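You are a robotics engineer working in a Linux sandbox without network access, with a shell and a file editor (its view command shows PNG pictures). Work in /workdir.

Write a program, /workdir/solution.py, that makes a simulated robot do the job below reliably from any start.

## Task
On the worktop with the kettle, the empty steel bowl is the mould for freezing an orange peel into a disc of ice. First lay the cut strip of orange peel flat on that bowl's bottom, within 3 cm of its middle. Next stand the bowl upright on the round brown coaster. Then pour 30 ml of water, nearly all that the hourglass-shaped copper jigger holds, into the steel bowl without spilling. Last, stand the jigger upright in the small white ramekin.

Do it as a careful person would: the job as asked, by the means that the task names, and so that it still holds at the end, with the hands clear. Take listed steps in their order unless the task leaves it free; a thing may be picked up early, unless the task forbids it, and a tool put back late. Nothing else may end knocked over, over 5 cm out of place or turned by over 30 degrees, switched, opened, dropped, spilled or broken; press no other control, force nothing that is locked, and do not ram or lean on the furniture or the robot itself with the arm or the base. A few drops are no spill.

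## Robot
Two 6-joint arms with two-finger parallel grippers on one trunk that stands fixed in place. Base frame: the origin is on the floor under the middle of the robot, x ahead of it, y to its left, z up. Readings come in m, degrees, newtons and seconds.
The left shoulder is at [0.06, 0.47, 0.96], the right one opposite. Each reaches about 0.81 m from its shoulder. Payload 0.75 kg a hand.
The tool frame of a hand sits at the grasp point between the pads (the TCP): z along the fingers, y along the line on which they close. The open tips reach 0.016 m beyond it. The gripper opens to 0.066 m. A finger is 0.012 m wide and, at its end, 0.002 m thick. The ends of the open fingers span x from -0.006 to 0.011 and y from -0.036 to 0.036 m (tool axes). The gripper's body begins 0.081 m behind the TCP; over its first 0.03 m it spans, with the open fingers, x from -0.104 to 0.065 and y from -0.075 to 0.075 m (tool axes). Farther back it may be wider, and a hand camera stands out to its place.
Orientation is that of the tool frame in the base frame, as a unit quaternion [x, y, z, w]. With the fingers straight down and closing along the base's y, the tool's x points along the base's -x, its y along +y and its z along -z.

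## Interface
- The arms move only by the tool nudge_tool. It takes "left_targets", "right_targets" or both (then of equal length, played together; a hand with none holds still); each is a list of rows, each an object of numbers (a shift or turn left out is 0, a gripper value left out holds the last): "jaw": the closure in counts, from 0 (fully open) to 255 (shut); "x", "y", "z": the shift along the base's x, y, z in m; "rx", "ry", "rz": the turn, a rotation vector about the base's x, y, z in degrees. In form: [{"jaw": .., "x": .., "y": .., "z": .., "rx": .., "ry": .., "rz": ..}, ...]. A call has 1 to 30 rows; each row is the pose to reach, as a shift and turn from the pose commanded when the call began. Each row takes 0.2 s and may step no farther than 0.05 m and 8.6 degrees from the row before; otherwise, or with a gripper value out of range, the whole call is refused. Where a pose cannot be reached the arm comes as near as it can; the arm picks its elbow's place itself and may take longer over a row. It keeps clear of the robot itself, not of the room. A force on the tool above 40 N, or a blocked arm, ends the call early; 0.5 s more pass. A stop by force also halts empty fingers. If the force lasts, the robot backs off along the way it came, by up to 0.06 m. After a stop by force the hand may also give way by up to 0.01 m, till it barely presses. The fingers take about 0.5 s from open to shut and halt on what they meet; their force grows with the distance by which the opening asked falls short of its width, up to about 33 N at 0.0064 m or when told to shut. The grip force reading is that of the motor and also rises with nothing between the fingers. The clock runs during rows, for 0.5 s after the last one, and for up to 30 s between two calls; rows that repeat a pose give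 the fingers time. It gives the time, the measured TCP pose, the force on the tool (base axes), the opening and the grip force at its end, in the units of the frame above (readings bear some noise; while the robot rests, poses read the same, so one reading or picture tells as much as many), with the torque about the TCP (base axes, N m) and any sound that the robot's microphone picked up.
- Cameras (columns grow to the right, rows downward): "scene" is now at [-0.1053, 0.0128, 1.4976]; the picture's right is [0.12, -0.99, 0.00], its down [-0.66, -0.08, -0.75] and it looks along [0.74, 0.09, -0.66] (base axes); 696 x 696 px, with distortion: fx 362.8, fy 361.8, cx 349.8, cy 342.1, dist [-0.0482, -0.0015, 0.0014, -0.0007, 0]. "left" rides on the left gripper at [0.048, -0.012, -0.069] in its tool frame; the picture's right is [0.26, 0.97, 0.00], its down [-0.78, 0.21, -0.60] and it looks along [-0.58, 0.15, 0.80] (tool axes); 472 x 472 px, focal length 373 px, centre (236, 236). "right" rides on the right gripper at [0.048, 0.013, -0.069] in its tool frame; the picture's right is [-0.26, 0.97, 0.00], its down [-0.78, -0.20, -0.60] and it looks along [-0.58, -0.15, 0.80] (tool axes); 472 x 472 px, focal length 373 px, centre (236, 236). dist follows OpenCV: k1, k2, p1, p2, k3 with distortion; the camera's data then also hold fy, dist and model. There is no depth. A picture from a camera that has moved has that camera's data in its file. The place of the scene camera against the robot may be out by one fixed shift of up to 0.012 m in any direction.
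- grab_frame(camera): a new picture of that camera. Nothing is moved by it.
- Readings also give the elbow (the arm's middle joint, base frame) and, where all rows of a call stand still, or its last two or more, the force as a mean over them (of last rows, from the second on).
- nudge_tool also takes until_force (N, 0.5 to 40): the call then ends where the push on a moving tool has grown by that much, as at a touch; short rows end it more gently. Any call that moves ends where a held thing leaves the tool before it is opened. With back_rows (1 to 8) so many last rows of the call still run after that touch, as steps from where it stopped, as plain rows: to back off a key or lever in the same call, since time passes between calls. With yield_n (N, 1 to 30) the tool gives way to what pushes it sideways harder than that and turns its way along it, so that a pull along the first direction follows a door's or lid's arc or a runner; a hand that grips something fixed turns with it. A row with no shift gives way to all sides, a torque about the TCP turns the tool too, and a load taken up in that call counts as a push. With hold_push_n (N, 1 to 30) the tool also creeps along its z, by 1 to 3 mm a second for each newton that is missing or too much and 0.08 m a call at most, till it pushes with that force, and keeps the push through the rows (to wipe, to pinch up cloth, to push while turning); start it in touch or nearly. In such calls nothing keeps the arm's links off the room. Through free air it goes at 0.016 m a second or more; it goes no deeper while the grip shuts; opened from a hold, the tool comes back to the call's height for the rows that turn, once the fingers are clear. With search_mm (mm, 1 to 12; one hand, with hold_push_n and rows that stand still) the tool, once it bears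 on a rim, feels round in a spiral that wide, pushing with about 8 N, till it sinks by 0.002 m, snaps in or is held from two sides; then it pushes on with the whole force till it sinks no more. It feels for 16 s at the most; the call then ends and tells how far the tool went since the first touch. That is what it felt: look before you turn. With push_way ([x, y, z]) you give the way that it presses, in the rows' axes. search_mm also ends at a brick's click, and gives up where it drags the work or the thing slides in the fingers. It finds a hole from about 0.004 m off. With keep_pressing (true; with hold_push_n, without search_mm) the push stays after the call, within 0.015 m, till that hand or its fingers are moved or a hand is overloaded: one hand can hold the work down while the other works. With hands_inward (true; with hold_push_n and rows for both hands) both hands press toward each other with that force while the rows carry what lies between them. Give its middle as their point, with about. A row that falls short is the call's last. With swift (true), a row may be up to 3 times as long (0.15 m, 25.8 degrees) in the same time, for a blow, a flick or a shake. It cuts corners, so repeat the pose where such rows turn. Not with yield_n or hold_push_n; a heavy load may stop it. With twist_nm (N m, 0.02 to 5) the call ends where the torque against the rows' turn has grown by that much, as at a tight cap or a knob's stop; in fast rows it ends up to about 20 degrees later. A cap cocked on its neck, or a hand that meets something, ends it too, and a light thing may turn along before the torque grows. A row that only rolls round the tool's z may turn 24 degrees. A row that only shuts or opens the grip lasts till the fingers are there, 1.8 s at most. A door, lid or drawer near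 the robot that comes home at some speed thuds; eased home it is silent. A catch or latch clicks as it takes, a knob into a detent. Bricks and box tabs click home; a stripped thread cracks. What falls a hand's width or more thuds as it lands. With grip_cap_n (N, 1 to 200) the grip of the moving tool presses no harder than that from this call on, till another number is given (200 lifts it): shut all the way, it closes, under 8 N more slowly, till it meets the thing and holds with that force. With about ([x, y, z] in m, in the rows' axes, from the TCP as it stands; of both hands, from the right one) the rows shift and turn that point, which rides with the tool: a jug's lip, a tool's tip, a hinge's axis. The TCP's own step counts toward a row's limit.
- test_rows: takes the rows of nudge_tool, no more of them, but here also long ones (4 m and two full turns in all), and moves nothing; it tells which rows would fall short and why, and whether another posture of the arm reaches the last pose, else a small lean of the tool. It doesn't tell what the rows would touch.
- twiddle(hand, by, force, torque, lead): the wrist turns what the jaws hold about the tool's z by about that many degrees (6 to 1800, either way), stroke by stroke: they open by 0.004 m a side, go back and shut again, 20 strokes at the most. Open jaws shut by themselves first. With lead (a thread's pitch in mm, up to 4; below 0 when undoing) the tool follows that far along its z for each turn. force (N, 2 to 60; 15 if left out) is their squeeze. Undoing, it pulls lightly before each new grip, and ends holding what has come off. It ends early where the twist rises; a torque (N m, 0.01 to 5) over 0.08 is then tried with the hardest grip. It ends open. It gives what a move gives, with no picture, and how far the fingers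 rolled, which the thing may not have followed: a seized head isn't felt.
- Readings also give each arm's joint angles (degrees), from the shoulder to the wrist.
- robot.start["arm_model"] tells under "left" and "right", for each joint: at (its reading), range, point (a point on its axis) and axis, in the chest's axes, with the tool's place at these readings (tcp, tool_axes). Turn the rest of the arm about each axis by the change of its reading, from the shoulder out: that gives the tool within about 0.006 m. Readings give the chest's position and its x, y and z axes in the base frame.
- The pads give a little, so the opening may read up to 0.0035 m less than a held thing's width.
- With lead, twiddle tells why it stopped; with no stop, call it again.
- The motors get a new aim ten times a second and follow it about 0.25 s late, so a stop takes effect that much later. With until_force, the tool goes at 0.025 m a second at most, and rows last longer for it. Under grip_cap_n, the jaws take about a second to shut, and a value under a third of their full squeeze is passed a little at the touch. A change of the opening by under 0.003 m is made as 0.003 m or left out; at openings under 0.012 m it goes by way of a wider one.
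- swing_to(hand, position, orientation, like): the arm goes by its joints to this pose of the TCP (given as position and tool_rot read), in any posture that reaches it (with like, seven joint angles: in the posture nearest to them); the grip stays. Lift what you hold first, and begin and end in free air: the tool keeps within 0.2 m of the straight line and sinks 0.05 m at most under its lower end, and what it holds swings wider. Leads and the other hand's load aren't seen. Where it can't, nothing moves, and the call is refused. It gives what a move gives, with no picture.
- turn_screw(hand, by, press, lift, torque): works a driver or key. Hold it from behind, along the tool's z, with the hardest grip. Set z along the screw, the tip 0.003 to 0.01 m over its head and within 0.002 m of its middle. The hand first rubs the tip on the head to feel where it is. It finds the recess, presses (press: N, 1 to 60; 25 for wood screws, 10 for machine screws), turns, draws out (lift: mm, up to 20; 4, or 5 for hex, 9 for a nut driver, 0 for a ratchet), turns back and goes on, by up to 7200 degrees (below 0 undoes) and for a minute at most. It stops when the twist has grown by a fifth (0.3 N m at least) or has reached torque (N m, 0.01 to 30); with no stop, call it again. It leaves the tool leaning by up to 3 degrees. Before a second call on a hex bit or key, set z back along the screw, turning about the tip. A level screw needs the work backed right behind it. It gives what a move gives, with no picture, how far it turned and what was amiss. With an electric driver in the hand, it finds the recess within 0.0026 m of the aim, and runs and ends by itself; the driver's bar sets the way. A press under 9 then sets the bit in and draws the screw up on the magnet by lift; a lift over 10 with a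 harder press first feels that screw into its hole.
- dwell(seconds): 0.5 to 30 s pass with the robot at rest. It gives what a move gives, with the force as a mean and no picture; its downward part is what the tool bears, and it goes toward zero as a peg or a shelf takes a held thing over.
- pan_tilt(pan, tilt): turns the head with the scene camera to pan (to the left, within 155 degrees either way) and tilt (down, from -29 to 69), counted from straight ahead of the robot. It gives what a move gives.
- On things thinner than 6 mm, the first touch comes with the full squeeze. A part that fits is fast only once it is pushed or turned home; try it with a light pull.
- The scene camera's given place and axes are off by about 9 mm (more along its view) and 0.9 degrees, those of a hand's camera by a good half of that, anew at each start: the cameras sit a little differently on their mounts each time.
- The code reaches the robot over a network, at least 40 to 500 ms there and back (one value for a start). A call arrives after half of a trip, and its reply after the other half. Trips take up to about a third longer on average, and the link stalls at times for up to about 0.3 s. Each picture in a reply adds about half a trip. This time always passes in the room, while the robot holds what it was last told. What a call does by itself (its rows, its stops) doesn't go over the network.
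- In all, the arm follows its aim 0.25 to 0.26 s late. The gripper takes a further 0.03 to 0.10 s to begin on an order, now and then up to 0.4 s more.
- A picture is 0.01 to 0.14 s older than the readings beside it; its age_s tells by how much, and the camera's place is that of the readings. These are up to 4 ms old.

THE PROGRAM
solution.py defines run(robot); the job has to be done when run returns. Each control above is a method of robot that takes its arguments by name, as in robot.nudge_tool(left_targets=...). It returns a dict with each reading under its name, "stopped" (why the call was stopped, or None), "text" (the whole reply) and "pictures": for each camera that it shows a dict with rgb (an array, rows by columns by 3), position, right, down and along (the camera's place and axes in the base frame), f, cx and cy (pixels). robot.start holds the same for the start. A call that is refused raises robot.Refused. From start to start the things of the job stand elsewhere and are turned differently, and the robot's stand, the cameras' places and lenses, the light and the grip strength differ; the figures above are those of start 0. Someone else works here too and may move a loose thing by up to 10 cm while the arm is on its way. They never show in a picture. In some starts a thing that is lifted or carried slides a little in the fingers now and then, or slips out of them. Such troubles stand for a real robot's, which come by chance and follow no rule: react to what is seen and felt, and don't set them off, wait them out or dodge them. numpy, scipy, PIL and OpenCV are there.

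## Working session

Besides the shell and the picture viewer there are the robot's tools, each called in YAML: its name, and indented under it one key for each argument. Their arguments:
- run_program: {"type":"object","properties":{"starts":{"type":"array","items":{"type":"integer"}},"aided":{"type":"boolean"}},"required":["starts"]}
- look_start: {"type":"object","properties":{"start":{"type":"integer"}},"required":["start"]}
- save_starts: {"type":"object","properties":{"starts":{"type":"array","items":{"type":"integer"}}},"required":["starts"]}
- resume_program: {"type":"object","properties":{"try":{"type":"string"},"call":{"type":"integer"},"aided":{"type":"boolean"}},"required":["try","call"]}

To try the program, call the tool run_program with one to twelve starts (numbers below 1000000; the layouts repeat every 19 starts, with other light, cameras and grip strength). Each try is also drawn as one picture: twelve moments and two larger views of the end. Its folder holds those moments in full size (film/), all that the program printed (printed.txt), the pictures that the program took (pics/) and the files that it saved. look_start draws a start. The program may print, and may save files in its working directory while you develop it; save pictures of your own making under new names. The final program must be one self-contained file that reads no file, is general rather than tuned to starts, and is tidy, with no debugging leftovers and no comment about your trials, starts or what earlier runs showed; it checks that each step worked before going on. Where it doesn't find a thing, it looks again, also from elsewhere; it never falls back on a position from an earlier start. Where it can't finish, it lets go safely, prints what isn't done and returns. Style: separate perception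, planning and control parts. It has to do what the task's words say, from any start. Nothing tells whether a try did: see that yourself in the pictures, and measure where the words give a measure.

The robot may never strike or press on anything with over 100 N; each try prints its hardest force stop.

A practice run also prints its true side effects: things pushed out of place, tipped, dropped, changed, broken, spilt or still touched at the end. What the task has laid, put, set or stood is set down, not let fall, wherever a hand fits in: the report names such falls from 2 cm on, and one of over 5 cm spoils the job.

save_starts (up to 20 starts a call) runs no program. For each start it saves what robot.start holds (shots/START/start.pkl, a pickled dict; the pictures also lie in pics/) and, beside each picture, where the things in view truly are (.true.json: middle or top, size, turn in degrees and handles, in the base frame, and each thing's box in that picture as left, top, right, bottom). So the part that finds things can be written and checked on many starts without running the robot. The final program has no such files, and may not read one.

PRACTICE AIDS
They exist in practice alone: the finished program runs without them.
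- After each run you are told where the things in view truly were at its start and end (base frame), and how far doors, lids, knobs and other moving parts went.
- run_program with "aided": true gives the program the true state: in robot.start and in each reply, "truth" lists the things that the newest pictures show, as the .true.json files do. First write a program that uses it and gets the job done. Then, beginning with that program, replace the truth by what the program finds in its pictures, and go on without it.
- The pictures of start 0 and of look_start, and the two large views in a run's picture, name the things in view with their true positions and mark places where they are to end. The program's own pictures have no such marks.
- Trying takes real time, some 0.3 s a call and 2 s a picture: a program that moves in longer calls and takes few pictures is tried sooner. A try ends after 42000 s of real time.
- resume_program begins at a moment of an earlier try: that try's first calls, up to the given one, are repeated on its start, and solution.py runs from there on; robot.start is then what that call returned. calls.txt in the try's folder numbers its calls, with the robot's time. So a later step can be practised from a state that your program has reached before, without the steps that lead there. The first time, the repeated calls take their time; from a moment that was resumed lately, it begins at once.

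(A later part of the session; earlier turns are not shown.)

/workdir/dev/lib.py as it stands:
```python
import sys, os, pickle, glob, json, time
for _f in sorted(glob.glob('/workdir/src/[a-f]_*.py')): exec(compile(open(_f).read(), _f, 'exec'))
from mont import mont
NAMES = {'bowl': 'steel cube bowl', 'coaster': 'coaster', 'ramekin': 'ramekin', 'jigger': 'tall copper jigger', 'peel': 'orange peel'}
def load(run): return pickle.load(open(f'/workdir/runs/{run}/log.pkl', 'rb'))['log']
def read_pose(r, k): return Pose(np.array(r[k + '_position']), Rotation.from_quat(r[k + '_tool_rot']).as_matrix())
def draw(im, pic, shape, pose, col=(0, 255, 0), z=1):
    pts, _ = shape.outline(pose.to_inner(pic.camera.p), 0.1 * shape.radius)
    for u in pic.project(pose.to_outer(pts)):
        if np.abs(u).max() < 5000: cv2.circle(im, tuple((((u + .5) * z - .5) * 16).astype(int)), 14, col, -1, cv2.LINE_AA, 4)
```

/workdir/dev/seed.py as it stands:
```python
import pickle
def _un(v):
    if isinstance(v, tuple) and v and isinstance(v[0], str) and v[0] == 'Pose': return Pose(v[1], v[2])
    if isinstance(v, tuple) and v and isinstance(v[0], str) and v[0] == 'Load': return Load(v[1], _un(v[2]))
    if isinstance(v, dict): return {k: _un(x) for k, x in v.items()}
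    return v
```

run_program:
  starts: [2,8,387,390,391,392,395,397,398,383,386,389]
  aided: true

```text
start 2: the program ran to its end; ended at 96 s after 64 calls; force stops 0; side effects: spilled 28 ml or g; something was spilt; picture: runs/036_start2/film.png
truly, at the start (base frame, m): orange peel middle [0.38, 0.03, 0.914]; steel cube bowl middle [0.652, 0.183, 0.938], turned -80.0 degrees; coaster middle [0.46, -0.02, 0.913], turned -14.0 degrees; tall copper jigger middle [0.445, -0.137, 0.971], turned 174.0 degrees; ramekin middle [0.534, -0.245, 0.933], turned -154.0 degrees
truly, at the end (base frame, m): orange peel middle [0.38, 0.03, 0.914]; steel cube bowl middle [0.652, 0.183, 0.938], turned -80.0 degrees; coaster middle [0.46, -0.02, 0.913], turned -14.0 degrees; tall copper jigger middle [0.539, -0.244, 0.979], turned 158.0 degrees; ramekin middle [0.534, -0.245, 0.933], turned -154.0 degrees; kettle lid middle [0.623, -0.471, 1.125], turned to -0.0 degrees (shut 0.0, open 82.0); orange middle [0.711, -0.097, 0.953]; kettle middle [0.632, -0.498, 1.024], turned -70.0 degrees; kettle base middle [0.621, -0.468, 0.921], turned -70.0 degrees; orange middle [0.756, -0.161, 0.953]; white fruit bowl middle [0.757, -0.115, 0.934], turned -90.0 degrees; orange middle [0.804, -0.099, 0.953]; top sink run drawer middle [0.524, 0.055, 0.787], slid to 0.0 (shut 0.0, open 0.475)
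truly, parts that move: kettle lid turns from 0 (shut) to 82 (open) degrees: -0 at the start, -0 to -0 on the way, -0 at the end; kettle switch turns from 0 (shut) to 14 (open) degrees: 0 at the start, 0 to 0 on the way, 0 at the end; top sink run drawer slides from 0 (shut) to 475 (open) mm: 0 at the start, 0 to 0 on the way, 0 at the end; second sink run drawer slides from 0 (shut) to 475 (open) mm: 0 at the start, 0 to 0 on the way, 0 at the end
calibration: pours on the coaster
water 36.30729797357962
ending took 18.3
Done.
calls 64 time 95.9 water 36.30729797357962

start 8: the program ran to its end; ended at 98 s after 61 calls; force stops 0; side effects: spilled 26 ml or g; something was spilt; picture: runs/036_start8/film.png
truly, at the start (base frame, m): orange peel middle [0.33, 0.13, 0.914]; steel cube bowl middle [0.539, 0.376, 0.938], turned -31.0 degrees; coaster middle [0.51, 0.044, 0.913], turned -103.0 degrees; tall copper jigger middle [0.432, -0.12, 0.971], turned -86.0 degrees; ramekin middle [0.554, -0.194, 0.933], turned -178.0 degrees; kettle switch middle [0.499, -0.453, 0.948], turned to 0.0 degrees (shut 0.0, open 14.0); kettle lid middle [0.573, -0.371, 1.125], turned to -0.0 degrees (shut 0.0, open 82.0); kettle middle [0.582, -0.398, 1.024], turned -70.0 degrees; kettle base middle [0.571, -0.368, 0.921], turned -70.0 degrees; top sink run drawer middle [0.474, 0.155, 0.787], slid to 0.0 (shut 0.0, open 0.475)
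truly, at the end (base frame, m): orange peel middle [0.33, 0.13, 0.914]; steel cube bowl middle [0.539, 0.376, 0.938], turned -31.0 degrees; coaster middle [0.51, 0.044, 0.913], turned -103.0 degrees; tall copper jigger middle [0.556, -0.194, 0.979], turned -124.0 degrees; ramekin middle [0.554, -0.194, 0.933], turned -178.0 degrees; kettle lid middle [0.573, -0.371, 1.125], turned to -0.0 degrees (shut 0.0, open 82.0); kettle middle [0.582, -0.398, 1.024], turned -70.0 degrees; kettle base middle [0.571, -0.368, 0.921], turned -70.0 degrees; orange middle [0.706, -0.061, 0.953]; orange middle [0.661, 0.003, 0.953]; white fruit bowl middle [0.707, -0.015, 0.934], turned -90.0 degrees; orange middle [0.754, 0.001, 0.953]; kettle base cord middle [0.776, -0.448, 0.946]; top sink run drawer middle [0.474, 0.155, 0.787], slid to 0.0 (shut 0.0, open 0.475); tall glass middle [0.728, -0.17, 1.475], turned -90.0 degrees; tumbler middle [0.734, -0.035, 1.446], turned 30.0 degrees
truly, parts that move: kettle switch turns from 0 (shut) to 14 (open) degrees: 0 at the start, 0 to 0 on the way, 0 at the end; kettle lid turns from 0 (shut) to 82 (open) degrees: -0 at the start, -0 to -0 on the way, -0 at the end; top sink run drawer slides from 0 (shut) to 475 (open) mm: 0 at the start, 0 to 0 on the way, 0 at the end; second sink run drawer slides from 0 (shut) to 475 (open) mm: 0 at the start, 0 to 0 on the way, 0 at the end
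calibration: pours on the coaster
water 38.138998513629005
ending took 20.0
Done.
calls 61 time 97.7 water 38.138998513629005

start 387: the program ran to its end; ended at 567 s after 463 calls; force stops 0; side effects: jigger tipped; spilled 29 ml or g; something was spilt; picture: runs/036_start387/film.png
truly, at the start (base frame, m): orange peel middle [0.33, 0.08, 0.914]; steel cube bowl middle [0.356, 0.212, 0.938], turned -155.0 degrees; coaster middle [0.464, -0.004, 0.913], turned 12.0 degrees; tall copper jigger middle [0.295, -0.258, 0.971], turned 82.0 degrees; ramekin middle [0.492, -0.164, 0.933], turned -91.0 degrees; top sink run drawer middle [0.474, 0.105, 0.787], slid to 0.0 (shut 0.0, open 0.475)
truly, at the end (base frame, m): orange peel middle [0.465, -0.01, 0.924]; steel cube bowl middle [0.468, -0.004, 0.944], turned -135.0 degrees; tall copper jigger middle [0.289, -0.263, 0.931], turned 116.0 degrees; ramekin middle [0.492, -0.164, 0.933], turned -91.0 degrees; kettle lid middle [0.573, -0.421, 1.125], turned to -0.0 degrees (shut 0.0, open 82.0); kettle switch middle [0.499, -0.503, 0.948], turned to 0.0 degrees (shut 0.0, open 14.0); kettle middle [0.582, -0.448, 1.024], turned -70.0 degrees; kettle base middle [0.571, -0.418, 0.921], turned -70.0 degrees
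truly, parts that move: top sink run drawer slides from 0 (shut) to 475 (open) mm: 0 at the start, 0 to 0 on the way, 0 at the end; kettle switch turns from 0 (shut) to 14 (open) degrees: 0 at the start, 0 to 0 on the way, 0 at the end; kettle lid turns from 0 (shut) to 82 (open) degrees: -0 at the start, -0 to -0 on the way, -0 at the end; second sink run drawer slides from 0 (shut) to 475 (open) mm: 0 at the start, 0 to 0 on the way, 0 at the end
water 37.67583383920082
Trouble: the bowl has been moved
Trouble: the bowl no longer stands on the coaster
Trouble: the jigger is not to be seen
Trouble: the jigger is not to be seen
Trouble: the jigger is not to be seen
Trouble: the jigger is not to be seen
Trouble: the jigger is not to be seen
Trouble: the jigger is not to be seen
Not done: pour the water, stand the jigger in the ramekin (the jigger is not to be seen).
calls 463 time 567.3 water 37.67583383920082

start 390: the program ran to its end; ended at 187 s after 158 calls; force stops 0; side effects: none; picture: runs/036_start390/film.png
truly, at the start (base frame, m): orange peel middle [0.43, 0.18, 0.914]; steel cube bowl middle [0.577, 0.377, 0.938], turned 76.0 degrees; coaster middle [0.486, 0.097, 0.913], turned 136.0 degrees; tall copper jigger middle [0.451, -0.114, 0.971], turned -150.0 degrees; ramekin middle [0.627, -0.104, 0.933], turned -108.0 degrees; kettle switch middle [0.599, -0.403, 0.948], turned to 0.0 degrees (shut 0.0, open 14.0); kettle lid middle [0.673, -0.321, 1.125], turned to -0.0 degrees (shut 0.0, open 82.0); kettle middle [0.682, -0.348, 1.024], turned -70.0 degrees
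truly, at the end (base frame, m): orange peel middle [0.482, 0.102, 0.924]; steel cube bowl middle [0.484, 0.098, 0.944], turned 51.0 degrees; tall copper jigger middle [0.623, -0.101, 0.979], turned -165.0 degrees; ramekin middle [0.627, -0.104, 0.933], turned -108.0 degrees; kettle lid middle [0.673, -0.321, 1.125], turned to -0.0 degrees (shut 0.0, open 82.0); kettle middle [0.682, -0.348, 1.024], turned -70.0 degrees; kettle base middle [0.671, -0.318, 0.921], turned -70.0 degrees; orange middle [0.761, 0.053, 0.953]; orange middle [0.806, -0.011, 0.953]; kettle switch middle [0.599, -0.403, 0.948], turned to 0.0 degrees (shut 0.0, open 14.0); white fruit bowl middle [0.807, 0.035, 0.934], turned -90.0 degrees; orange middle [0.854, 0.051, 0.953]; kettle base cord middle [0.876, -0.398, 0.946]; top sink run drawer middle [0.574, 0.205, 0.787], slid to 0.0 (shut 0.0, open 0.475); tall glass middle [0.828, -0.12, 1.475], turned -90.0 degrees; tumbler middle [0.834, 0.015, 1.446], turned 30.0 degrees
truly, parts that move: kettle switch turns from 0 (shut) to 14 (open) degrees: 0 at the start, 0 to 0 on the way, 0 at the end; kettle lid turns from 0 (shut) to 82 (open) degrees: -0 at the start, -0 to -0 on the way, -0 at the end; top sink run drawer slides from 0 (shut) to 475 (open) mm: 0 at the start, 0 to 0 on the way, 0 at the end; second sink run drawer slides from 0 (shut) to 475 (open) mm: 0 at the start, 0 to 0 on the way, 0 at the end
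water 36.987548999781566
ending took 16.9
Done.
calls 158 time 186.7 water 36.987548999781566

start 391: the program ran to its end; ended at 198 s after 160 calls; force stops 0; side effects: none; picture: runs/036_start391/film.png
truly, at the start (base frame, m): orange peel middle [0.38, 0.13, 0.914]; steel cube bowl middle [0.562, 0.32, 0.938], turned -31.0 degrees; coaster middle [0.544, 0.067, 0.913], turned 58.0 degrees; tall copper jigger middle [0.478, -0.069, 0.971], turned -121.0 degrees; ramekin middle [0.524, -0.187, 0.933], turned -6.0 degrees; kettle switch middle [0.549, -0.453, 0.948], turned to 0.0 degrees (shut 0.0, open 14.0); kettle lid middle [0.623, -0.371, 1.125], turned to -0.0 degrees (shut 0.0, open 82.0); kettle middle [0.632, -0.398, 1.024], turned -70.0 degrees; kettle base middle [0.621, -0.368, 0.921], turned -70.0 degrees
truly, at the end (base frame, m): orange peel middle [0.534, 0.069, 0.924]; steel cube bowl middle [0.534, 0.07, 0.944], turned -48.0 degrees; tall copper jigger middle [0.53, -0.187, 0.979], turned -99.0 degrees; ramekin middle [0.524, -0.187, 0.933], turned -6.0 degrees; kettle switch middle [0.549, -0.453, 0.948], turned to 0.0 degrees (shut 0.0, open 14.0); kettle lid middle [0.623, -0.371, 1.125], turned to -0.0 degrees (shut 0.0, open 82.0); kettle middle [0.632, -0.398, 1.024], turned -70.0 degrees; kettle base middle [0.621, -0.368, 0.921], turned -70.0 degrees
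truly, parts that move: kettle switch turns from 0 (shut) to 14 (open) degrees: 0 at the start, 0 to 0 on the way, 0 at the end; kettle lid turns from 0 (shut) to 82 (open) degrees: -0 at the start, -0 to -0 on the way, -0 at the end; top sink run drawer slides from 0 (shut) to 475 (open) mm: 0 at the start, 0 to 0 on the way, 0 at the end; second sink run drawer slides from 0 (shut) to 475 (open) mm: 0 at the start, 0 to 0 on the way, 0 at the end
water 36.98714688426204
ending took 23.2
Done.
calls 160 time 198.0 water 36.98714688426204

start 392: the program ran to its end; ended at 182 s after 151 calls; force stops 0; side effects: none; picture: runs/036_start392/film.png
truly, at the start (base frame, m): orange peel middle [0.38, 0.13, 0.914]; steel cube bowl middle [0.509, 0.331, 0.938], turned 123.0 degrees; coaster middle [0.45, 0.088, 0.913], turned 53.0 degrees; tall copper jigger middle [0.367, -0.17, 0.971], turned -31.0 degrees; ramekin middle [0.573, -0.107, 0.933], turned 0.0 degrees; kettle switch middle [0.549, -0.453, 0.948], turned to 0.0 degrees (shut 0.0, open 14.0); kettle lid middle [0.623, -0.371, 1.125], turned to -0.0 degrees (shut 0.0, open 82.0); kettle middle [0.632, -0.398, 1.024], turned -70.0 degrees; kettle base middle [0.621, -0.368, 0.921], turned -70.0 degrees
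truly, at the end (base frame, m): orange peel middle [0.45, 0.09, 0.924]; steel cube bowl middle [0.45, 0.087, 0.944], turned 95.0 degrees; tall copper jigger middle [0.577, -0.107, 0.979], turned -41.0 degrees; ramekin middle [0.573, -0.107, 0.933], turned 0.0 degrees; orange middle [0.711, 0.003, 0.953]; kettle lid middle [0.623, -0.371, 1.125], turned to -0.0 degrees (shut 0.0, open 82.0); orange middle [0.756, -0.061, 0.953]; white fruit bowl middle [0.757, -0.015, 0.934], turned -90.0 degrees; kettle middle [0.632, -0.398, 1.024], turned -70.0 degrees; kettle base middle [0.621, -0.368, 0.921], turned -70.0 degrees; orange middle [0.804, 0.001, 0.953]; top sink run drawer middle [0.524, 0.155, 0.787], slid to 0.0 (shut 0.0, open 0.475)
truly, parts that move: kettle switch turns from 0 (shut) to 14 (open) degrees: 0 at the start, 0 to 0 on the way, 0 at the end; kettle lid turns from 0 (shut) to 82 (open) degrees: -0 at the start, -0 to -0 on the way, -0 at the end; top sink run drawer slides from 0 (shut) to 475 (open) mm: 0 at the start, 0 to 0 on the way, 0 at the end; second sink run drawer slides from 0 (shut) to 475 (open) mm: 0 at the start, 0 to 0 on the way, 0 at the end
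water 36.759194916287925
ending took 16.3
Done.
calls 151 time 182.0 water 36.759194916287925

start 395: the program ran to its end; ended at 436 s after 318 calls; force stops 0; side effects: none; picture: runs/036_start395/film.png
truly, at the start (base frame, m): orange peel middle [0.43, 0.13, 0.914]; steel cube bowl middle [0.546, 0.331, 0.938], turned -73.0 degrees; coaster middle [0.523, 0.038, 0.913], turned 90.0 degrees; tall copper jigger middle [0.409, -0.111, 0.971], turned 159.0 degrees; ramekin middle [0.623, -0.135, 0.933], turned 158.0 degrees; kettle switch middle [0.599, -0.453, 0.948], turned to 0.0 degrees (shut 0.0, open 14.0); kettle lid middle [0.673, -0.371, 1.125], turned to -0.0 degrees (shut 0.0, open 82.0); kettle middle [0.682, -0.398, 1.024], turned -70.0 degrees
truly, at the end (base frame, m): orange peel middle [0.504, 0.055, 0.924]; steel cube bowl middle [0.515, 0.045, 0.944], turned -98.0 degrees; tall copper jigger middle [0.622, -0.135, 0.979], turned 143.0 degrees; ramekin middle [0.623, -0.135, 0.933], turned 158.0 degrees; kettle lid middle [0.673, -0.371, 1.125], turned to -0.0 degrees (shut 0.0, open 82.0); orange middle [0.761, 0.003, 0.953]; orange middle [0.806, -0.061, 0.953]; kettle middle [0.682, -0.398, 1.024], turned -70.0 degrees; kettle base middle [0.671, -0.368, 0.921], turned -70.0 degrees; white fruit bowl middle [0.807, -0.015, 0.934], turned -90.0 degrees; orange middle [0.854, 0.001, 0.953]; top sink run drawer middle [0.574, 0.155, 0.787], slid to 0.0 (shut 0.0, open 0.475)
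truly, parts that move: kettle switch turns from 0 (shut) to 14 (open) degrees: 0 at the start, 0 to 0 on the way, 0 at the end; kettle lid turns from 0 (shut) to 82 (open) degrees: -0 at the start, -0 to -0 on the way, -0 at the end; top sink run drawer slides from 0 (shut) to 475 (open) mm: 0 at the start, 0 to 0 on the way, 0 at the end; second sink run drawer slides from 0 (shut) to 475 (open) mm: 0 at the start, 0 to 0 on the way, 0 at the end
Trouble: the left arm was stopped: stopped in row 2 (left hand): the held thing left the tool; the commanded pose is now the measured one
Trouble: the peel does not lie in the middle of the bowl
Trouble: the left arm cannot reach that far
water 37.679471997516224
ending took 17.1
Done.
calls 318 time 436.0 water 37.679471997516224

start 397: the program ran to its end; ended at 284 s after 184 calls; force stops 0; side effects: none; picture: runs/036_start397/film.png
truly, at the start (base frame, m): orange peel middle [0.33, 0.08, 0.914]; steel cube bowl middle [0.388, 0.319, 0.938], turned 64.0 degrees; coaster middle [0.461, -0.012, 0.913], turned -15.0 degrees; tall copper jigger middle [0.39, -0.146, 0.971], turned 111.0 degrees; ramekin middle [0.525, -0.217, 0.933], turned -10.0 degrees; kettle lid middle [0.573, -0.421, 1.125], turned to -0.0 degrees (shut 0.0, open 82.0); kettle switch middle [0.499, -0.503, 0.948], turned to 0.0 degrees (shut 0.0, open 14.0); kettle middle [0.582, -0.448, 1.024], turned -70.0 degrees; kettle base middle [0.571, -0.418, 0.921], turned -70.0 degrees; top sink run drawer middle [0.474, 0.105, 0.787], slid to 0.0 (shut 0.0, open 0.475)
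truly, at the end (base frame, m): orange peel middle [0.455, -0.011, 0.924]; steel cube bowl middle [0.457, -0.012, 0.944], turned 35.0 degrees; tall copper jigger middle [0.53, -0.218, 0.979], turned 95.0 degrees; ramekin middle [0.525, -0.217, 0.933], turned -10.0 degrees; kettle switch middle [0.499, -0.503, 0.948], turned to 0.0 degrees (shut 0.0, open 14.0); kettle lid middle [0.573, -0.421, 1.125], turned to -0.0 degrees (shut 0.0, open 82.0); kettle middle [0.582, -0.448, 1.024], turned -70.0 degrees; kettle base middle [0.571, -0.418, 0.921], turned -70.0 degrees
truly, parts that move: kettle lid turns from 0 (shut) to 82 (open) degrees: -0 at the start, -0 to -0 on the way, -0 at the end; kettle switch turns from 0 (shut) to 14 (open) degrees: 0 at the start, 0 to 0 on the way, 0 at the end; top sink run drawer slides from 0 (shut) to 475 (open) mm: 0 at the start, 0 to 0 on the way, 0 at the end; second sink run drawer slides from 0 (shut) to 475 (open) mm: 0 at the start, 0 to 0 on the way, 0 at the end
water 37.445868461238014
Trouble: the jigger does not stand in the ramekin
ending took 26.4
Done.
calls 184 time 283.4 water 37.445868461238014

start 398: the program ran to its end; ended at 216 s after 164 calls; force stops 0; side effects: none; picture: runs/036_start398/film.png
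truly, at the start (base frame, m): orange peel middle [0.38, 0.13, 0.914]; steel cube bowl middle [0.4, 0.333, 0.938], turned 30.0 degrees; coaster middle [0.463, 0.067, 0.913], turned -161.0 degrees; tall copper jigger middle [0.368, -0.111, 0.971], turned -44.0 degrees; ramekin middle [0.57, -0.161, 0.933], turned -89.0 degrees; kettle switch middle [0.549, -0.453, 0.948], turned to 0.0 degrees (shut 0.0, open 14.0); kettle lid middle [0.623, -0.371, 1.125], turned to -0.0 degrees (shut 0.0, open 82.0); kettle middle [0.632, -0.398, 1.024], turned -70.0 degrees; kettle base middle [0.621, -0.368, 0.921], turned -70.0 degrees
truly, at the end (base frame, m): orange peel middle [0.458, 0.068, 0.924]; steel cube bowl middle [0.461, 0.067, 0.944], turned 6.0 degrees; tall copper jigger middle [0.573, -0.161, 0.979], turned -65.0 degrees; ramekin middle [0.57, -0.161, 0.933], turned -89.0 degrees; kettle lid middle [0.623, -0.371, 1.125], turned to -0.0 degrees (shut 0.0, open 82.0); kettle middle [0.632, -0.398, 1.024], turned -70.0 degrees; kettle base middle [0.621, -0.368, 0.921], turned -70.0 degrees; orange middle [0.711, 0.003, 0.953]; orange middle [0.756, -0.061, 0.953]; white fruit bowl middle [0.757, -0.015, 0.934], turned -90.0 degrees; orange middle [0.804, 0.001, 0.953]; top sink run drawer middle [0.524, 0.155, 0.787], slid to 0.0 (shut 0.0, open 0.475)
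truly, parts that move: kettle switch turns from 0 (shut) to 14 (open) degrees: 0 at the start, 0 to 0 on the way, 0 at the end; kettle lid turns from 0 (shut) to 82 (open) degrees: -0 at the start, -0 to -0 on the way, -0 at the end; top sink run drawer slides from 0 (shut) to 475 (open) mm: 0 at the start, 0 to 0 on the way, 0 at the end; second sink run drawer slides from 0 (shut) to 475 (open) mm: 0 at the start, 0 to 0 on the way, 0 at the end
water 37.67583383920082
ending took 17.1
Done.
calls 164 time 215.7 water 37.67583383920082

start 383: the program ran to its end; ended at 217 s after 169 calls; force stops 0; side effects: spilled 19 ml or g; something was spilt; picture: runs/036_start383/film.png
truly, at the start (base frame, m): orange peel middle [0.33, 0.13, 0.914]; steel cube bowl middle [0.559, 0.32, 0.938], turned 36.0 degrees; coaster middle [0.507, 0.085, 0.913], turned -64.0 degrees; tall copper jigger middle [0.383, 0.009, 0.971], turned -66.0 degrees; ramekin middle [0.518, -0.147, 0.933], turned 149.0 degrees; kettle switch middle [0.499, -0.453, 0.948], turned to 0.0 degrees (shut 0.0, open 14.0); kettle lid middle [0.573, -0.371, 1.125], turned to -0.0 degrees (shut 0.0, open 82.0); kettle middle [0.582, -0.398, 1.024], turned -70.0 degrees; kettle base middle [0.571, -0.368, 0.921], turned -70.0 degrees; top sink run drawer middle [0.474, 0.155, 0.787], slid to 0.0 (shut 0.0, open 0.475)
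truly, at the end (base frame, m): orange peel middle [0.497, 0.081, 0.924]; steel cube bowl middle [0.501, 0.084, 0.944], turned 12.0 degrees; tall copper jigger middle [0.52, -0.153, 0.979], turned -89.0 degrees; ramekin middle [0.518, -0.147, 0.933], turned 149.0 degrees; kettle switch middle [0.499, -0.453, 0.948], turned to 0.0 degrees (shut 0.0, open 14.0); kettle lid middle [0.573, -0.371, 1.125], turned to -0.0 degrees (shut 0.0, open 82.0); kettle middle [0.582, -0.398, 1.024], turned -70.0 degrees; kettle base middle [0.571, -0.368, 0.921], turned -70.0 degrees
truly, parts that move: kettle switch turns from 0 (shut) to 14 (open) degrees: 0 at the start, 0 to 0 on the way, 0 at the end; kettle lid turns from 0 (shut) to 82 (open) degrees: -0 at the start, -0 to -0 on the way, -0 at the end; top sink run drawer slides from 0 (shut) to 475 (open) mm: 0 at the start, 0 to 0 on the way, 0 at the end; second sink run drawer slides from 0 (shut) to 475 (open) mm: 0 at the start, 0 to 0 on the way, 0 at the end; tap lever turns from 0 (shut) to 40 (open) degrees: 0 at the start, 0 to 0 on the way, 0 at the end
water 37.56145715588977
ending took 23.3
Done.
calls 169 time 216.7 water 37.56145715588977

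start 386: the program ran to its end; ended at 289 s after 194 calls; force stops 0; side effects: none; picture: runs/036_start386/film.png
truly, at the start (base frame, m): orange peel middle [0.43, 0.13, 0.914]; steel cube bowl middle [0.436, 0.286, 0.938], turned -103.0 degrees; coaster middle [0.542, 0.069, 0.913], turned 68.0 degrees; tall copper jigger middle [0.467, -0.111, 0.971], turned 77.0 degrees; ramekin middle [0.603, -0.097, 0.933], turned 126.0 degrees; kettle switch middle [0.599, -0.453, 0.948], turned to 0.0 degrees (shut 0.0, open 14.0); kettle lid middle [0.673, -0.371, 1.125], turned to -0.0 degrees (shut 0.0, open 82.0); kettle middle [0.682, -0.398, 1.024], turned -70.0 degrees
truly, at the end (base frame, m): orange peel middle [0.555, 0.068, 0.924]; steel cube bowl middle [0.549, 0.071, 0.944], turned -110.0 degrees; tall copper jigger middle [0.602, -0.097, 0.979], turned 64.0 degrees; ramekin middle [0.603, -0.097, 0.933], turned 127.0 degrees; orange middle [0.761, 0.003, 0.953]; orange middle [0.806, -0.061, 0.953]; kettle lid middle [0.673, -0.371, 1.125], turned to -0.0 degrees (shut 0.0, open 82.0); white fruit bowl middle [0.807, -0.015, 0.934], turned -90.0 degrees; kettle middle [0.682, -0.398, 1.024], turned -70.0 degrees; kettle base middle [0.671, -0.368, 0.921], turned -70.0 degrees; orange middle [0.854, 0.001, 0.953]; top sink run drawer middle [0.574, 0.155, 0.787], slid to 0.0 (shut 0.0, open 0.475)
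truly, parts that move: kettle switch turns from 0 (shut) to 14 (open) degrees: 0 at the start, 0 to 0 on the way, 0 at the end; kettle lid turns from 0 (shut) to 82 (open) degrees: -0 at the start, -0 to -0 on the way, -0 at the end; top sink run drawer slides from 0 (shut) to 475 (open) mm: 0 at the start, 0 to 0 on the way, 0 at the end; second sink run drawer slides from 0 (shut) to 475 (open) mm: 0 at the start, 0 to 0 on the way, 0 at the end
Trouble: the left arm was stopped: stopped in row 4 (left hand): the held thing left the tool; the commanded pose is now the measured one
Trouble: the left arm was stopped: stopped in row 1 (left hand): the held thing left the tool; the commanded pose is now the measured one
water 36.987548999781566
ending took 19.3
Done.
calls 194 time 288.1 water 36.987548999781566

start 389: the program ran to its end; ended at 221 s after 157 calls; force stops 0; side effects: spilled 15 ml or g; something was spilt; picture: runs/036_start389/film.png
truly, at the start (base frame, m): orange peel middle [0.33, 0.18, 0.914]; steel cube bowl middle [0.564, 0.301, 0.938], turned 140.0 degrees; coaster middle [0.512, 0.097, 0.913], turned -95.0 degrees; tall copper jigger middle [0.354, -0.038, 0.971], turned -125.0 degrees; ramekin middle [0.484, -0.104, 0.933], turned 88.0 degrees; kettle switch middle [0.499, -0.403, 0.948], turned to 0.0 degrees (shut 0.0, open 14.0); kettle lid middle [0.573, -0.321, 1.125], turned to -0.0 degrees (shut 0.0, open 82.0); kettle middle [0.582, -0.348, 1.024], turned -70.0 degrees; kettle base middle [0.571, -0.318, 0.921], turned -70.0 degrees; top sink run drawer middle [0.474, 0.205, 0.787], slid to 0.0 (shut 0.0, open 0.475)
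truly, at the end (base frame, m): orange peel middle [0.502, 0.107, 0.924]; steel cube bowl middle [0.506, 0.099, 0.944], turned 104.0 degrees; tall copper jigger middle [0.486, -0.111, 0.979], turned -128.0 degrees; ramekin middle [0.484, -0.104, 0.933], turned 88.0 degrees; kettle lid middle [0.573, -0.321, 1.125], turned to -0.0 degrees (shut 0.0, open 82.0); orange middle [0.661, 0.053, 0.953]; orange middle [0.706, -0.011, 0.953]; kettle switch middle [0.499, -0.403, 0.948], turned to 0.0 degrees (shut 0.0, open 14.0); kettle middle [0.582, -0.348, 1.024], turned -70.0 degrees; kettle base middle [0.571, -0.318, 0.921], turned -70.0 degrees; white fruit bowl middle [0.707, 0.035, 0.934], turned -90.0 degrees; orange middle [0.754, 0.051, 0.953]; top sink run drawer middle [0.474, 0.205, 0.787], slid to 0.0 (shut 0.0, open 0.475)
truly, parts that move: kettle switch turns from 0 (shut) to 14 (open) degrees: 0 at the start, 0 to 0 on the way, 0 at the end; kettle lid turns from 0 (shut) to 82 (open) degrees: -0 at the start, -0 to -0 on the way, -0 at the end; top sink run drawer slides from 0 (shut) to 475 (open) mm: 0 at the start, 0 to 0 on the way, 0 at the end; second sink run drawer slides from 0 (shut) to 475 (open) mm: 0 at the start, 0 to 0 on the way, 0 at the end
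water 35.85579960590201
ending took 19.9
Done.
calls 157 time 220.8 water 35.85579960590201
```

```bash
cd /workdir; for s in 383 389 386 390 391 392 395 397 398 2 8; do echo == $s; grep "LIPS\|tilt_through" runs/036_start$s/dev.txt | cut -c1-220; done
```

```text
== 383
[151 187s] tilt_through 0.018 took 4.2 tilt 24.9
[154 193s] tilt_through 0.014 took 6.0 tilt 73.4
[154 193s] LIPS (-15 3 169) (-15 3 161) (-15 3 143) (-15 3 124) (-15 3 106) (-15 3 104) (-15 3 104) (-15 3 103) heading -32 peel (-1 -3 3) 28.0
[156 199s] tilt_through 0.036 took 4.1 tilt 0.2
== 389
[143 194s] tilt_through 0.018 took 7.0 tilt 31.9
[146 201s] tilt_through 0.014 took 6.5 tilt 76.0
[146 201s] LIPS (-13 -0 160) (-13 -0 141) (-13 -0 122) (-13 -0 106) (-13 -0 98) (-13 -0 90) (-13 -0 82) heading 37 peel (-1 9 3) 22.0
[148 207s] tilt_through 0.036 took 4.4 tilt 0.9
== 386
[179 261s] tilt_through 0.018 took 4.9 tilt 24.8
[183 269s] tilt_through 0.014 took 6.3 tilt 74.3
[183 269s] LIPS (-6 4 169) (-6 4 161) (-6 4 142) (-6 4 123) (-6 4 108) (-6 4 108) (-6 4 107) (-6 4 106) heading -36 peel (7 -3 3) 86.0
[185 274s] tilt_through 0.036 took 4.3 tilt 1.2
== 390
[145 164s] tilt_through 0.018 took 3.6 tilt 24.9
[148 170s] tilt_through 0.014 took 5.4 tilt 74.6
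[148 170s] LIPS (-15 8 169) (-15 8 161) (-15 8 142) (-15 8 123) (-15 8 105) (-15 8 103) (-15 8 103) (-15 8 103) heading -22 peel (0 4 3) 10.0
[150 175s] tilt_through 0.036 took 3.8 tilt 1.2
== 391
[141 168s] tilt_through 0.018 took 3.8 tilt 24.9
[145 175s] tilt_through 0.014 took 5.6 tilt 74.6
[145 175s] LIPS (-12 8 169) (-12 8 161) (-12 8 142) (-12 8 123) (-12 8 108) (-12 8 107) (-12 8 106) (-12 8 105) heading -35 peel (1 0 3) 58.0
[147 180s] tilt_through 0.036 took 4.0 tilt 0.4
== 392
[138 160s] tilt_through 0.018 took 3.9 tilt 25.1
[141 166s] tilt_through 0.014 took 5.4 tilt 74.7
[141 166s] LIPS (-12 8 169) (-12 8 161) (-12 8 142) (-12 8 124) (-12 8 109) (-12 8 101) (-12 8 93) (-12 8 85) heading -21 peel (2 3 3) 28.0
[143 171s] tilt_through 0.036 took 3.9 tilt 0.5
== 395
[305 413s] tilt_through 0.018 took 4.8 tilt 24.5
[308 419s] tilt_through 0.014 took 5.9 tilt 73.4
[308 419s] LIPS (-17 18 169) (-17 18 162) (-17 18 143) (-17 18 125) (-17 18 109) (-17 18 101) (-17 18 93) (-17 18 84) heading -27 peel (-4 12 3) 8.0
[310 424s] tilt_through 0.036 took 3.9 tilt 1.5
== 397
[166 250s] tilt_through 0.018 took 6.8 tilt 24.8
[169 257s] tilt_through 0.014 took 6.9 tilt 73.7
[169 257s] LIPS (-14 9 169) (-14 9 162) (-14 9 143) (-14 9 124) (-14 9 106) (-14 9 99) (-14 9 91) (-14 9 83) heading -27 peel (-0 2 3) 22.0
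[171 263s] tilt_through 0.036 took 4.5 tilt 0.4
== 398
[151 193s] tilt_through 0.018 took 4.5 tilt 24.6
[154 199s] tilt_through 0.014 took 5.7 tilt 73.6
[154 199s] LIPS (-14 8 169) (-14 8 162) (-14 8 143) (-14 8 125) (-14 8 109) (-14 8 101) (-14 8 93) (-14 8 85) heading -23 peel (-0 2 3) 24.0
[156 204s] tilt_through 0.036 took 3.9 tilt 1.5
== 2
[52 72s] tilt_through 0.018 took 6.6 tilt 31.9
[53 78s] tilt_through 0.014 took 5.2 tilt 75.4
[53 78s] LIPS (-210 -198 167) (-210 -198 148) (-210 -198 129) (-210 -198 116) (-210 -198 108) (-210 -198 100) (-210 -198 91) heading -28 peel (-276 -153 0) 22.0
[55 83s] tilt_through 0.036 took 4.1 tilt 1.2
== 8
[49 73s] tilt_through 0.018 took 5.2 tilt 24.8
[50 78s] tilt_through 0.014 took 5.0 tilt 72.8
[50 78s] LIPS (-44 -331 176) (-44 -331 168) (-44 -331 150) (-44 -331 131) (-44 -331 116) (-44 -331 109) (-44 -331 100) (-44 -331 92) heading -28 peel (-211 -248 0) 22.0
[52 83s] tilt_through 0.036 took 4.1 tilt 0.7
```

```bash
cd /workdir; sed -n '/>> pick_jigger/,$p' runs/036_start387/dev.txt | head -90 | cut -c1-230
```

```text
[120 141s] >> pick_jigger
[120 141s] >> find
[121 141s] look scene ('jigger',) p(1 -0) b(-1 1) j(0 -6) r(-0 -1) | j:0.60/0.94/1.00 b:0.53/0.89/1.00 r:0.33/0.75/1.00
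[121 141s]    travel left [0.28  0.498 1.16 ] err (-1 -0 2) q [  8. -24.  94.  -1. 108.   8.]
[122 144s]    jaws (0.066,) 0.066 0.0
[124 148s]    travel right [ 0.202 -0.324  1.136] err (-3 1 2) q [ 53. -46. 116.  -7.  81.  14.]
[125 148s] look right ('jigger', 'ramekin') b(0 2) j(0 -4) r(0 0) | d(-0 -2 -1)(-0.2 -0.1 -0.2) je(0.1 -1.0 0.1 0.4 0.6 -2.6) | j:0.56/0.94/1.00 r:0.40/0.82/0.91 b:0.39/0.92/0.60
[126 149s]    jaws (0.066,) 0.066 0.0
[128 152s]    travel right [ 0.276 -0.273  1.074] err (1 0 1) q [ 42. -14. 102.   0.  90.   1.]
[129 152s] look right ('jigger',) b(0 3) j(1 -3) r(1 1) | d(2 -1 -1)(-0.2 -0.2 0.3) je(-0.0 -0.9 0.3 0.2 0.2 -3.1) | j:0.26/0.50/1.00 r:0.44/0.81/1.00 b:0.42/0.90/0.63 c:-
[129 152s]    water height 0.10525000000000001
[130 154s]    jaws (0.066,) 0.066 0.0
[131 155s]    travel right [ 0.264 -0.281  1.08 ] err (1 -1 1) q [ 43. -22. 109.  -0.  83.   1.]
[132 155s] look right ('jigger',) b(1 3) j(1 -2) r(1 2) | d(0 0 -0)(0.2 0.1 -0.2) je(-0.1 -0.8 0.3 0.4 0.1 -3.0) | j:0.45/0.77/1.00 r:0.45/0.83/1.00 b:0.48/0.92/0.64 c:-
[132 155s]    water height 0.10525000000000001
[132 155s] WATER 37.67583383920082
[132 155s] PRINT water 37.67583383920082
[133 157s]    jaws (0.052,) 0.052 0.0
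[136 162s]    travel right [ 0.245 -0.285  1.012] err (-2 -2 1) q [ 71. -44. 150. -52.  46.  73.]
[137 162s] look scene ('jigger',) p(2 3) b(1 3) j(1 -2) r(1 2) | j:0.60/0.93/1.00 b:0.51/0.88/1.00 r:0.34/0.75/1.00
[138 162s] look right ('jigger',) b(1 4) j(1 -2) | d(-2 0 -3)(0.3 0.6 0.2) je(-0.1 -0.9 0.7 1.0 -0.4 -2.9) | j:0.42/0.86/0.89 r:0.09/0.59/0.22 b:0.39/0.96/0.19 c:-
[139 165s]    glide right [ 0.244 -0.285  1.012] err (-1 -0 -3) 0.4
[141 167s]    glide right [ 0.273 -0.271  0.988] err (-0 -0 -1) 0.7
[142 167s] look right ('jigger',) j(1 -2) | d(-0 0 -0)(-0.1 -0.0 0.1) je(-0.0 -0.9 0.7 0.8 -0.4 -2.9) | j:0.53/0.87/0.90 r:0.13/0.67/0.14 b:- c:- cW:-
[144 170s]    glide right [ 0.297 -0.259  0.966] err (-0 1 -0) 0.2
[145 170s] look right ('jigger',) j(0 -2) | d(-0 -0 -2)(-0.1 0.3 -0.0) je(-0.1 -0.7 0.8 0.9 -0.4 -2.9) | j:0.49/0.85/0.70 r:0.13/0.84/0.07 c:- b:-
[147 172s]    glide right [ 0.297 -0.259  0.966] err (1 -0 1) 0.3
[148 175s]    jaws (0, 7) 0.0234 7.0
[149 177s]    jaws (0,) 0.023 23.4
[151 179s]    glide right [ 0.297 -0.26   0.984] err (1 -0 -1) 0.5
[152 179s] look right () b(0 3) | d(-0 -0 -1)(-0.1 0.0 -0.0) je(-0.1 -0.7 0.8 0.8 -0.3 -3.0) | held tilt 1.8 true 0 err (-0 -2 1) | b:0.39/0.92/0.27 c:-
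[158 189s]    travel right [0.436 0.006 1.004] err (-1 -1 -3) q [ 58.  23.  85. -46.  29.  57.]
[159 189s]    put bowl [0.45  0.002 0.975] was [ 0.471 -0.002  0.916]
[159 189s] look scene ('bowl',) b(-7 3) | held tilt 0.5 true 54 err (7 4 7) | b:0.26/0.71/0.37
[160 189s] look right ('bowl',)  | d(0 0 0)(0.0 0.0 0.0) je(-0.1 -0.8 0.7 0.7 -0.3 -2.9) | held tilt 1.7 true 54 err (8 2 7) | b:0.04/0.33/0.37 bW:0.05/0.25/0.41
[162 193s] tilt_through 0.018 took 4.0 tilt 24.5
[163 193s] look right ('bowl',)  | d(-1 -0 -1)(0.0 0.5 -0.3) je(-0.1 -0.8 0.7 0.9 -0.1 -2.6) | held tilt 27.2 true 74 err (7 1 -0) | b:- bW:0.04/0.14/0.31 c:-
[164 193s]    put bowl [ 0.394 -0.003  0.971] was [0.454 0.003 0.916]
[164 193s] look scene ('bowl',) b(-5 3) r(0 2) | held tilt 27.2 true 74 err (7 1 -0) | b:- bW:0.41/0.74/0.68 r:0.28/0.70/0.50
[166 196s] tilt_through 0.018 took 3.7 tilt 0.1
[166 196s] PRINT Trouble: the bowl has been moved
[166 196s] >> recover
[168 199s]    glide right [0.427 0.011 1.022] err (-0 -1 -1) 0.2
[168 199s] >> pour_water
[170 201s]    travel right [0.364 0.014 0.999] err (-1 -1 1) q [ 66.  17.  95. -55.  28.  63.]
[171 201s] look scene ('bowl',) b(2 2) r(-0 2) | held tilt 0.3 true 61 err (9 2 4) | b:0.19/0.57/0.34 r:0.32/0.79/0.26
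[172 201s] look right ('bowl',)  | d(-0 -0 -1)(0.2 0.4 -0.2) je(-0.1 -0.8 0.7 1.1 -0.3 -2.6) | held tilt 3.1 true 61 err (8 3 4) | b:0.08/0.37/0.32 bW:0.07/0.20/0.31 c:-
[172 201s] >> put_back
[176 209s]    travel right [ 0.297 -0.26   0.994] err (-2 1 1) q [ 57. -30. 146. -57.  29.  73.]
[189 219s]    lower False err (-1 0 -7)
[189 219s] >> let_go
[189 219s]    put jigger [ 0.29  -0.259  0.906] was None
[190 222s]    jaws (0.048,) 0.0484 0.2
[191 225s]    sweep right [ 0.247 -0.284  1.082] err (0 -2 -1) [0.0, 2.0, -10.0]
[191 225s] PRINT Trouble: the bowl no longer stands on the coaster
[191 225s] >> recover
[191 225s] >> pour_water
[191 225s] >> lay_peel
[191 225s] >> find
[192 225s] look scene ('peel',) b(0 3) r(-0 2) | j:- jW:- b:0.40/0.76/1.00 r:0.33/0.74/1.00
[193 226s]    travel left [0.28  0.498 1.16 ] err (2 1 -3) q [  7. -23.  94.   0. 108.   8.]
[195 230s]    travel right [ 0.28  -0.498  1.16 ] err (1 -2 -0) q [ -7. -24.  94.  -1. 108.  -6.]
[196 230s] look scene ('peel',) b(-1 3) r(-0 2) | j:- jW:- b:0.39/0.74/1.00 r:0.33/0.75/1.00
[197 232s]    jaws (0.066,) 0.066 0.0
[199 236s]    travel right [ 0.365 -0.09   1.08 ] err (-2 3 -4) q [52. 16. 67. -1. 82.  3.]
[200 236s] look right ('peel',) b(1 3) r(-0 3) | d(2 1 -2)(-0.0 -0.4 0.1) je(-0.0 -0.5 0.6 0.5 -0.8 -2.9) | b:0.33/0.72/0.85 r:0.29/0.62/0.48 c:-
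[202 241s]    travel right [ 0.28  -0.498  1.16 ] err (1 -2 -0) q [ -8. -24.  94.   0. 108.  -8.]
[203 241s]    put peel [ 0.397 -0.004  0.915] was None
[203 241s] look scene ('peel',) p(4 4) b(-0 4) r(-0 3) | j:- jW:- b:0.39/0.72/1.00 r:0.34/0.77/1.00
[203 241s] >> stand_bowl
[203 241s] >> find
[204 241s] look scene ('bowl',) p(4 4) b(-1 4) r(-0 3) | j:- jW:- b:0.42/0.78/1.00 r:0.34/0.77/1.00
[204 241s] >> pick_bowl
[205 243s]    jaws (0.04,) 0.04 0.0
[209 252s]    travel left [0.343 0.069 1.012] err (1 -0 -1) q [-55.  23.  68.   0.  84.  90.]
[210 252s] look scene ('bowl',) b(-1 4) r(-0 3) | j:- jW:- b:0.39/0.77/0.71 r:0.34/0.77/1.00
[211 252s] look left ('bowl',) b(-2 4) | d(4 0 1)(-0.3 -0.4 0.7) je(0.8 -0.8 0.9 0.2 0.8 2.0) | b:0.41/0.80/0.34
[212 254s]    glide left [0.343 0.068 0.993] err (-0 0 -2) 0.2
[213 254s] look left ('bowl',) b(-2 4) | d(0 0 0)(-0.1 0.0 0.2) je(0.9 -0.8 0.9 0.1 0.8 1.9) | b:0.36/0.83/0.31
[215 256s]    glide left [0.345 0.065 0.957] err (0 0 0) 0.3
[216 260s]    jaws (0, 7) 0.0039 8.1
[217 261s]    jaws (0,) 0.0034 24.2
[220 264s]    glide left [0.345 0.067 0.984] err (-0 0 -3) 0.7
[221 264s] look scene ('coaster',) r(-0 3) | held tilt 3.6 true 6 err (-7 5 4) | j:- jW:- cW:- r:0.32/0.75/1.00
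[223 267s]    travel left [0.413 0.057 0.987] err (1 -1 2) q [-49.  34.  54.  -0.  84.  85.]
[224 267s] look scene ('coaster',) c(-1 6) r(-0 3) | held tilt 2.1 true 3 err (-4 5 4) | j:- jW:- c:0.39/0.97/0.39 r:0.28/0.69/1.00
[227 270s]    glide left [0.41  0.056 0.972] err (-1 0 -1) 0.3
[234 276s]    lower True err (0 -0 4)
[234 276s] >> let_go
[234 276s]    put bowl [0.463 0.001 0.92 ] was None
```

View /workdir/runs/036_start383/film.png

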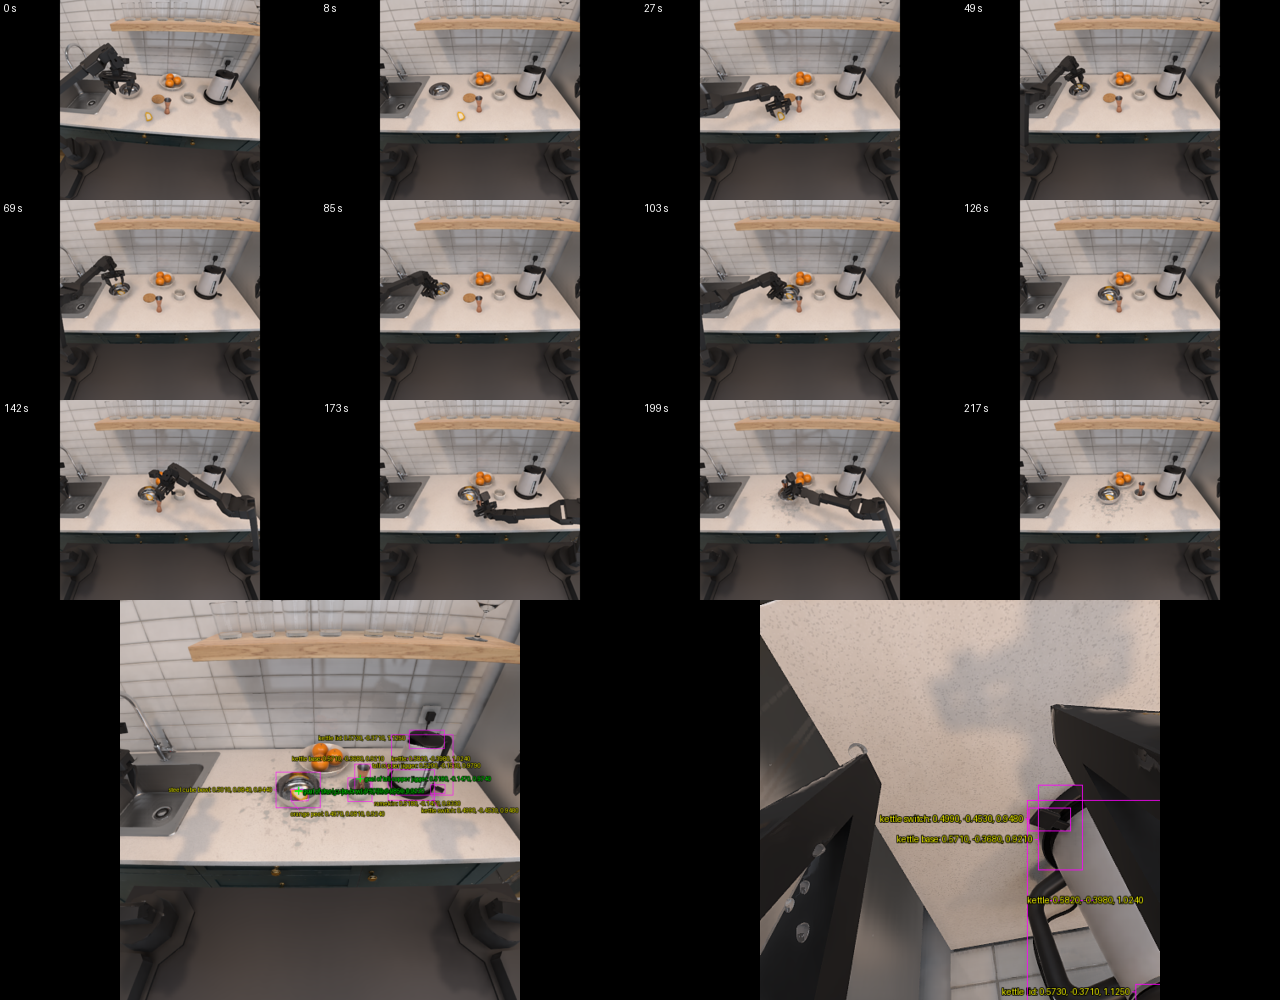

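```bash
cd /workdir; ls runs/036_start387/pics | sed -n '55,90p' | tr '\n' ' '; cat dev/rl.py; sed -n '150,166p' runs/036_start387/calls.txt | cut -c1-260
```

```text
102_scene.json 102_scene.png 105_scene.json 105_scene.png 127_left.json 127_left.png 133_left.json 133_left.png 137_scene.json 137_scene.png 138_scene.json 138_scene.png 139_scene.json 139_scene.png 143_right.json 143_right.png 148_right.json 148_right.png 151_right.json 151_right.png 157_scene.json 157_scene.png 158_right.json 158_right.png 162_right.json 162_right.png 165_right.json 165_right.png 173_right.json 173_right.png 181_scene.json 181_scene.png 182_right.json 182_right.png 185_right.json 185_right.png from lib import *
exec(open('/workdir/dev/seed.py').read())
import copy
class FakeLink(Link):
    def __init__(self, l): self.readings, self.pic = l['readings'], l['pic']
    def picture(self, camera): return self.pic
def looks(run): return [_un(l) for l in pickle.load(open(glob.glob(f'/workdir/runs/{run}*/looks.pkl')[0], 'rb'))['looks']]
def eyes_of(l):
    w = World(); w.__dict__.update(copy.deepcopy(l['world'])); e = Eyes(FakeLink(l), w); e.mounts = dict(l['mounts']); e.finger_checks = dict(l['checks']); return e
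150 178.0 s nudge_tool
151 179.1 s nudge_tool
152 179.2 s grab_frame
153 181.1 s nudge_tool
154 183.5 s nudge_tool
155 185.7 s nudge_tool
156 186.6 s nudge_tool
157 187.6 s nudge_tool
158 188.8 s nudge_tool
159 188.8 s grab_frame
160 189.0 s grab_frame
161 191.3 s nudge_tool
162 192.8 s nudge_tool
163 192.9 s grab_frame
164 193.2 s grab_frame
165 194.9 s nudge_tool
166 196.5 s nudge_tool
```

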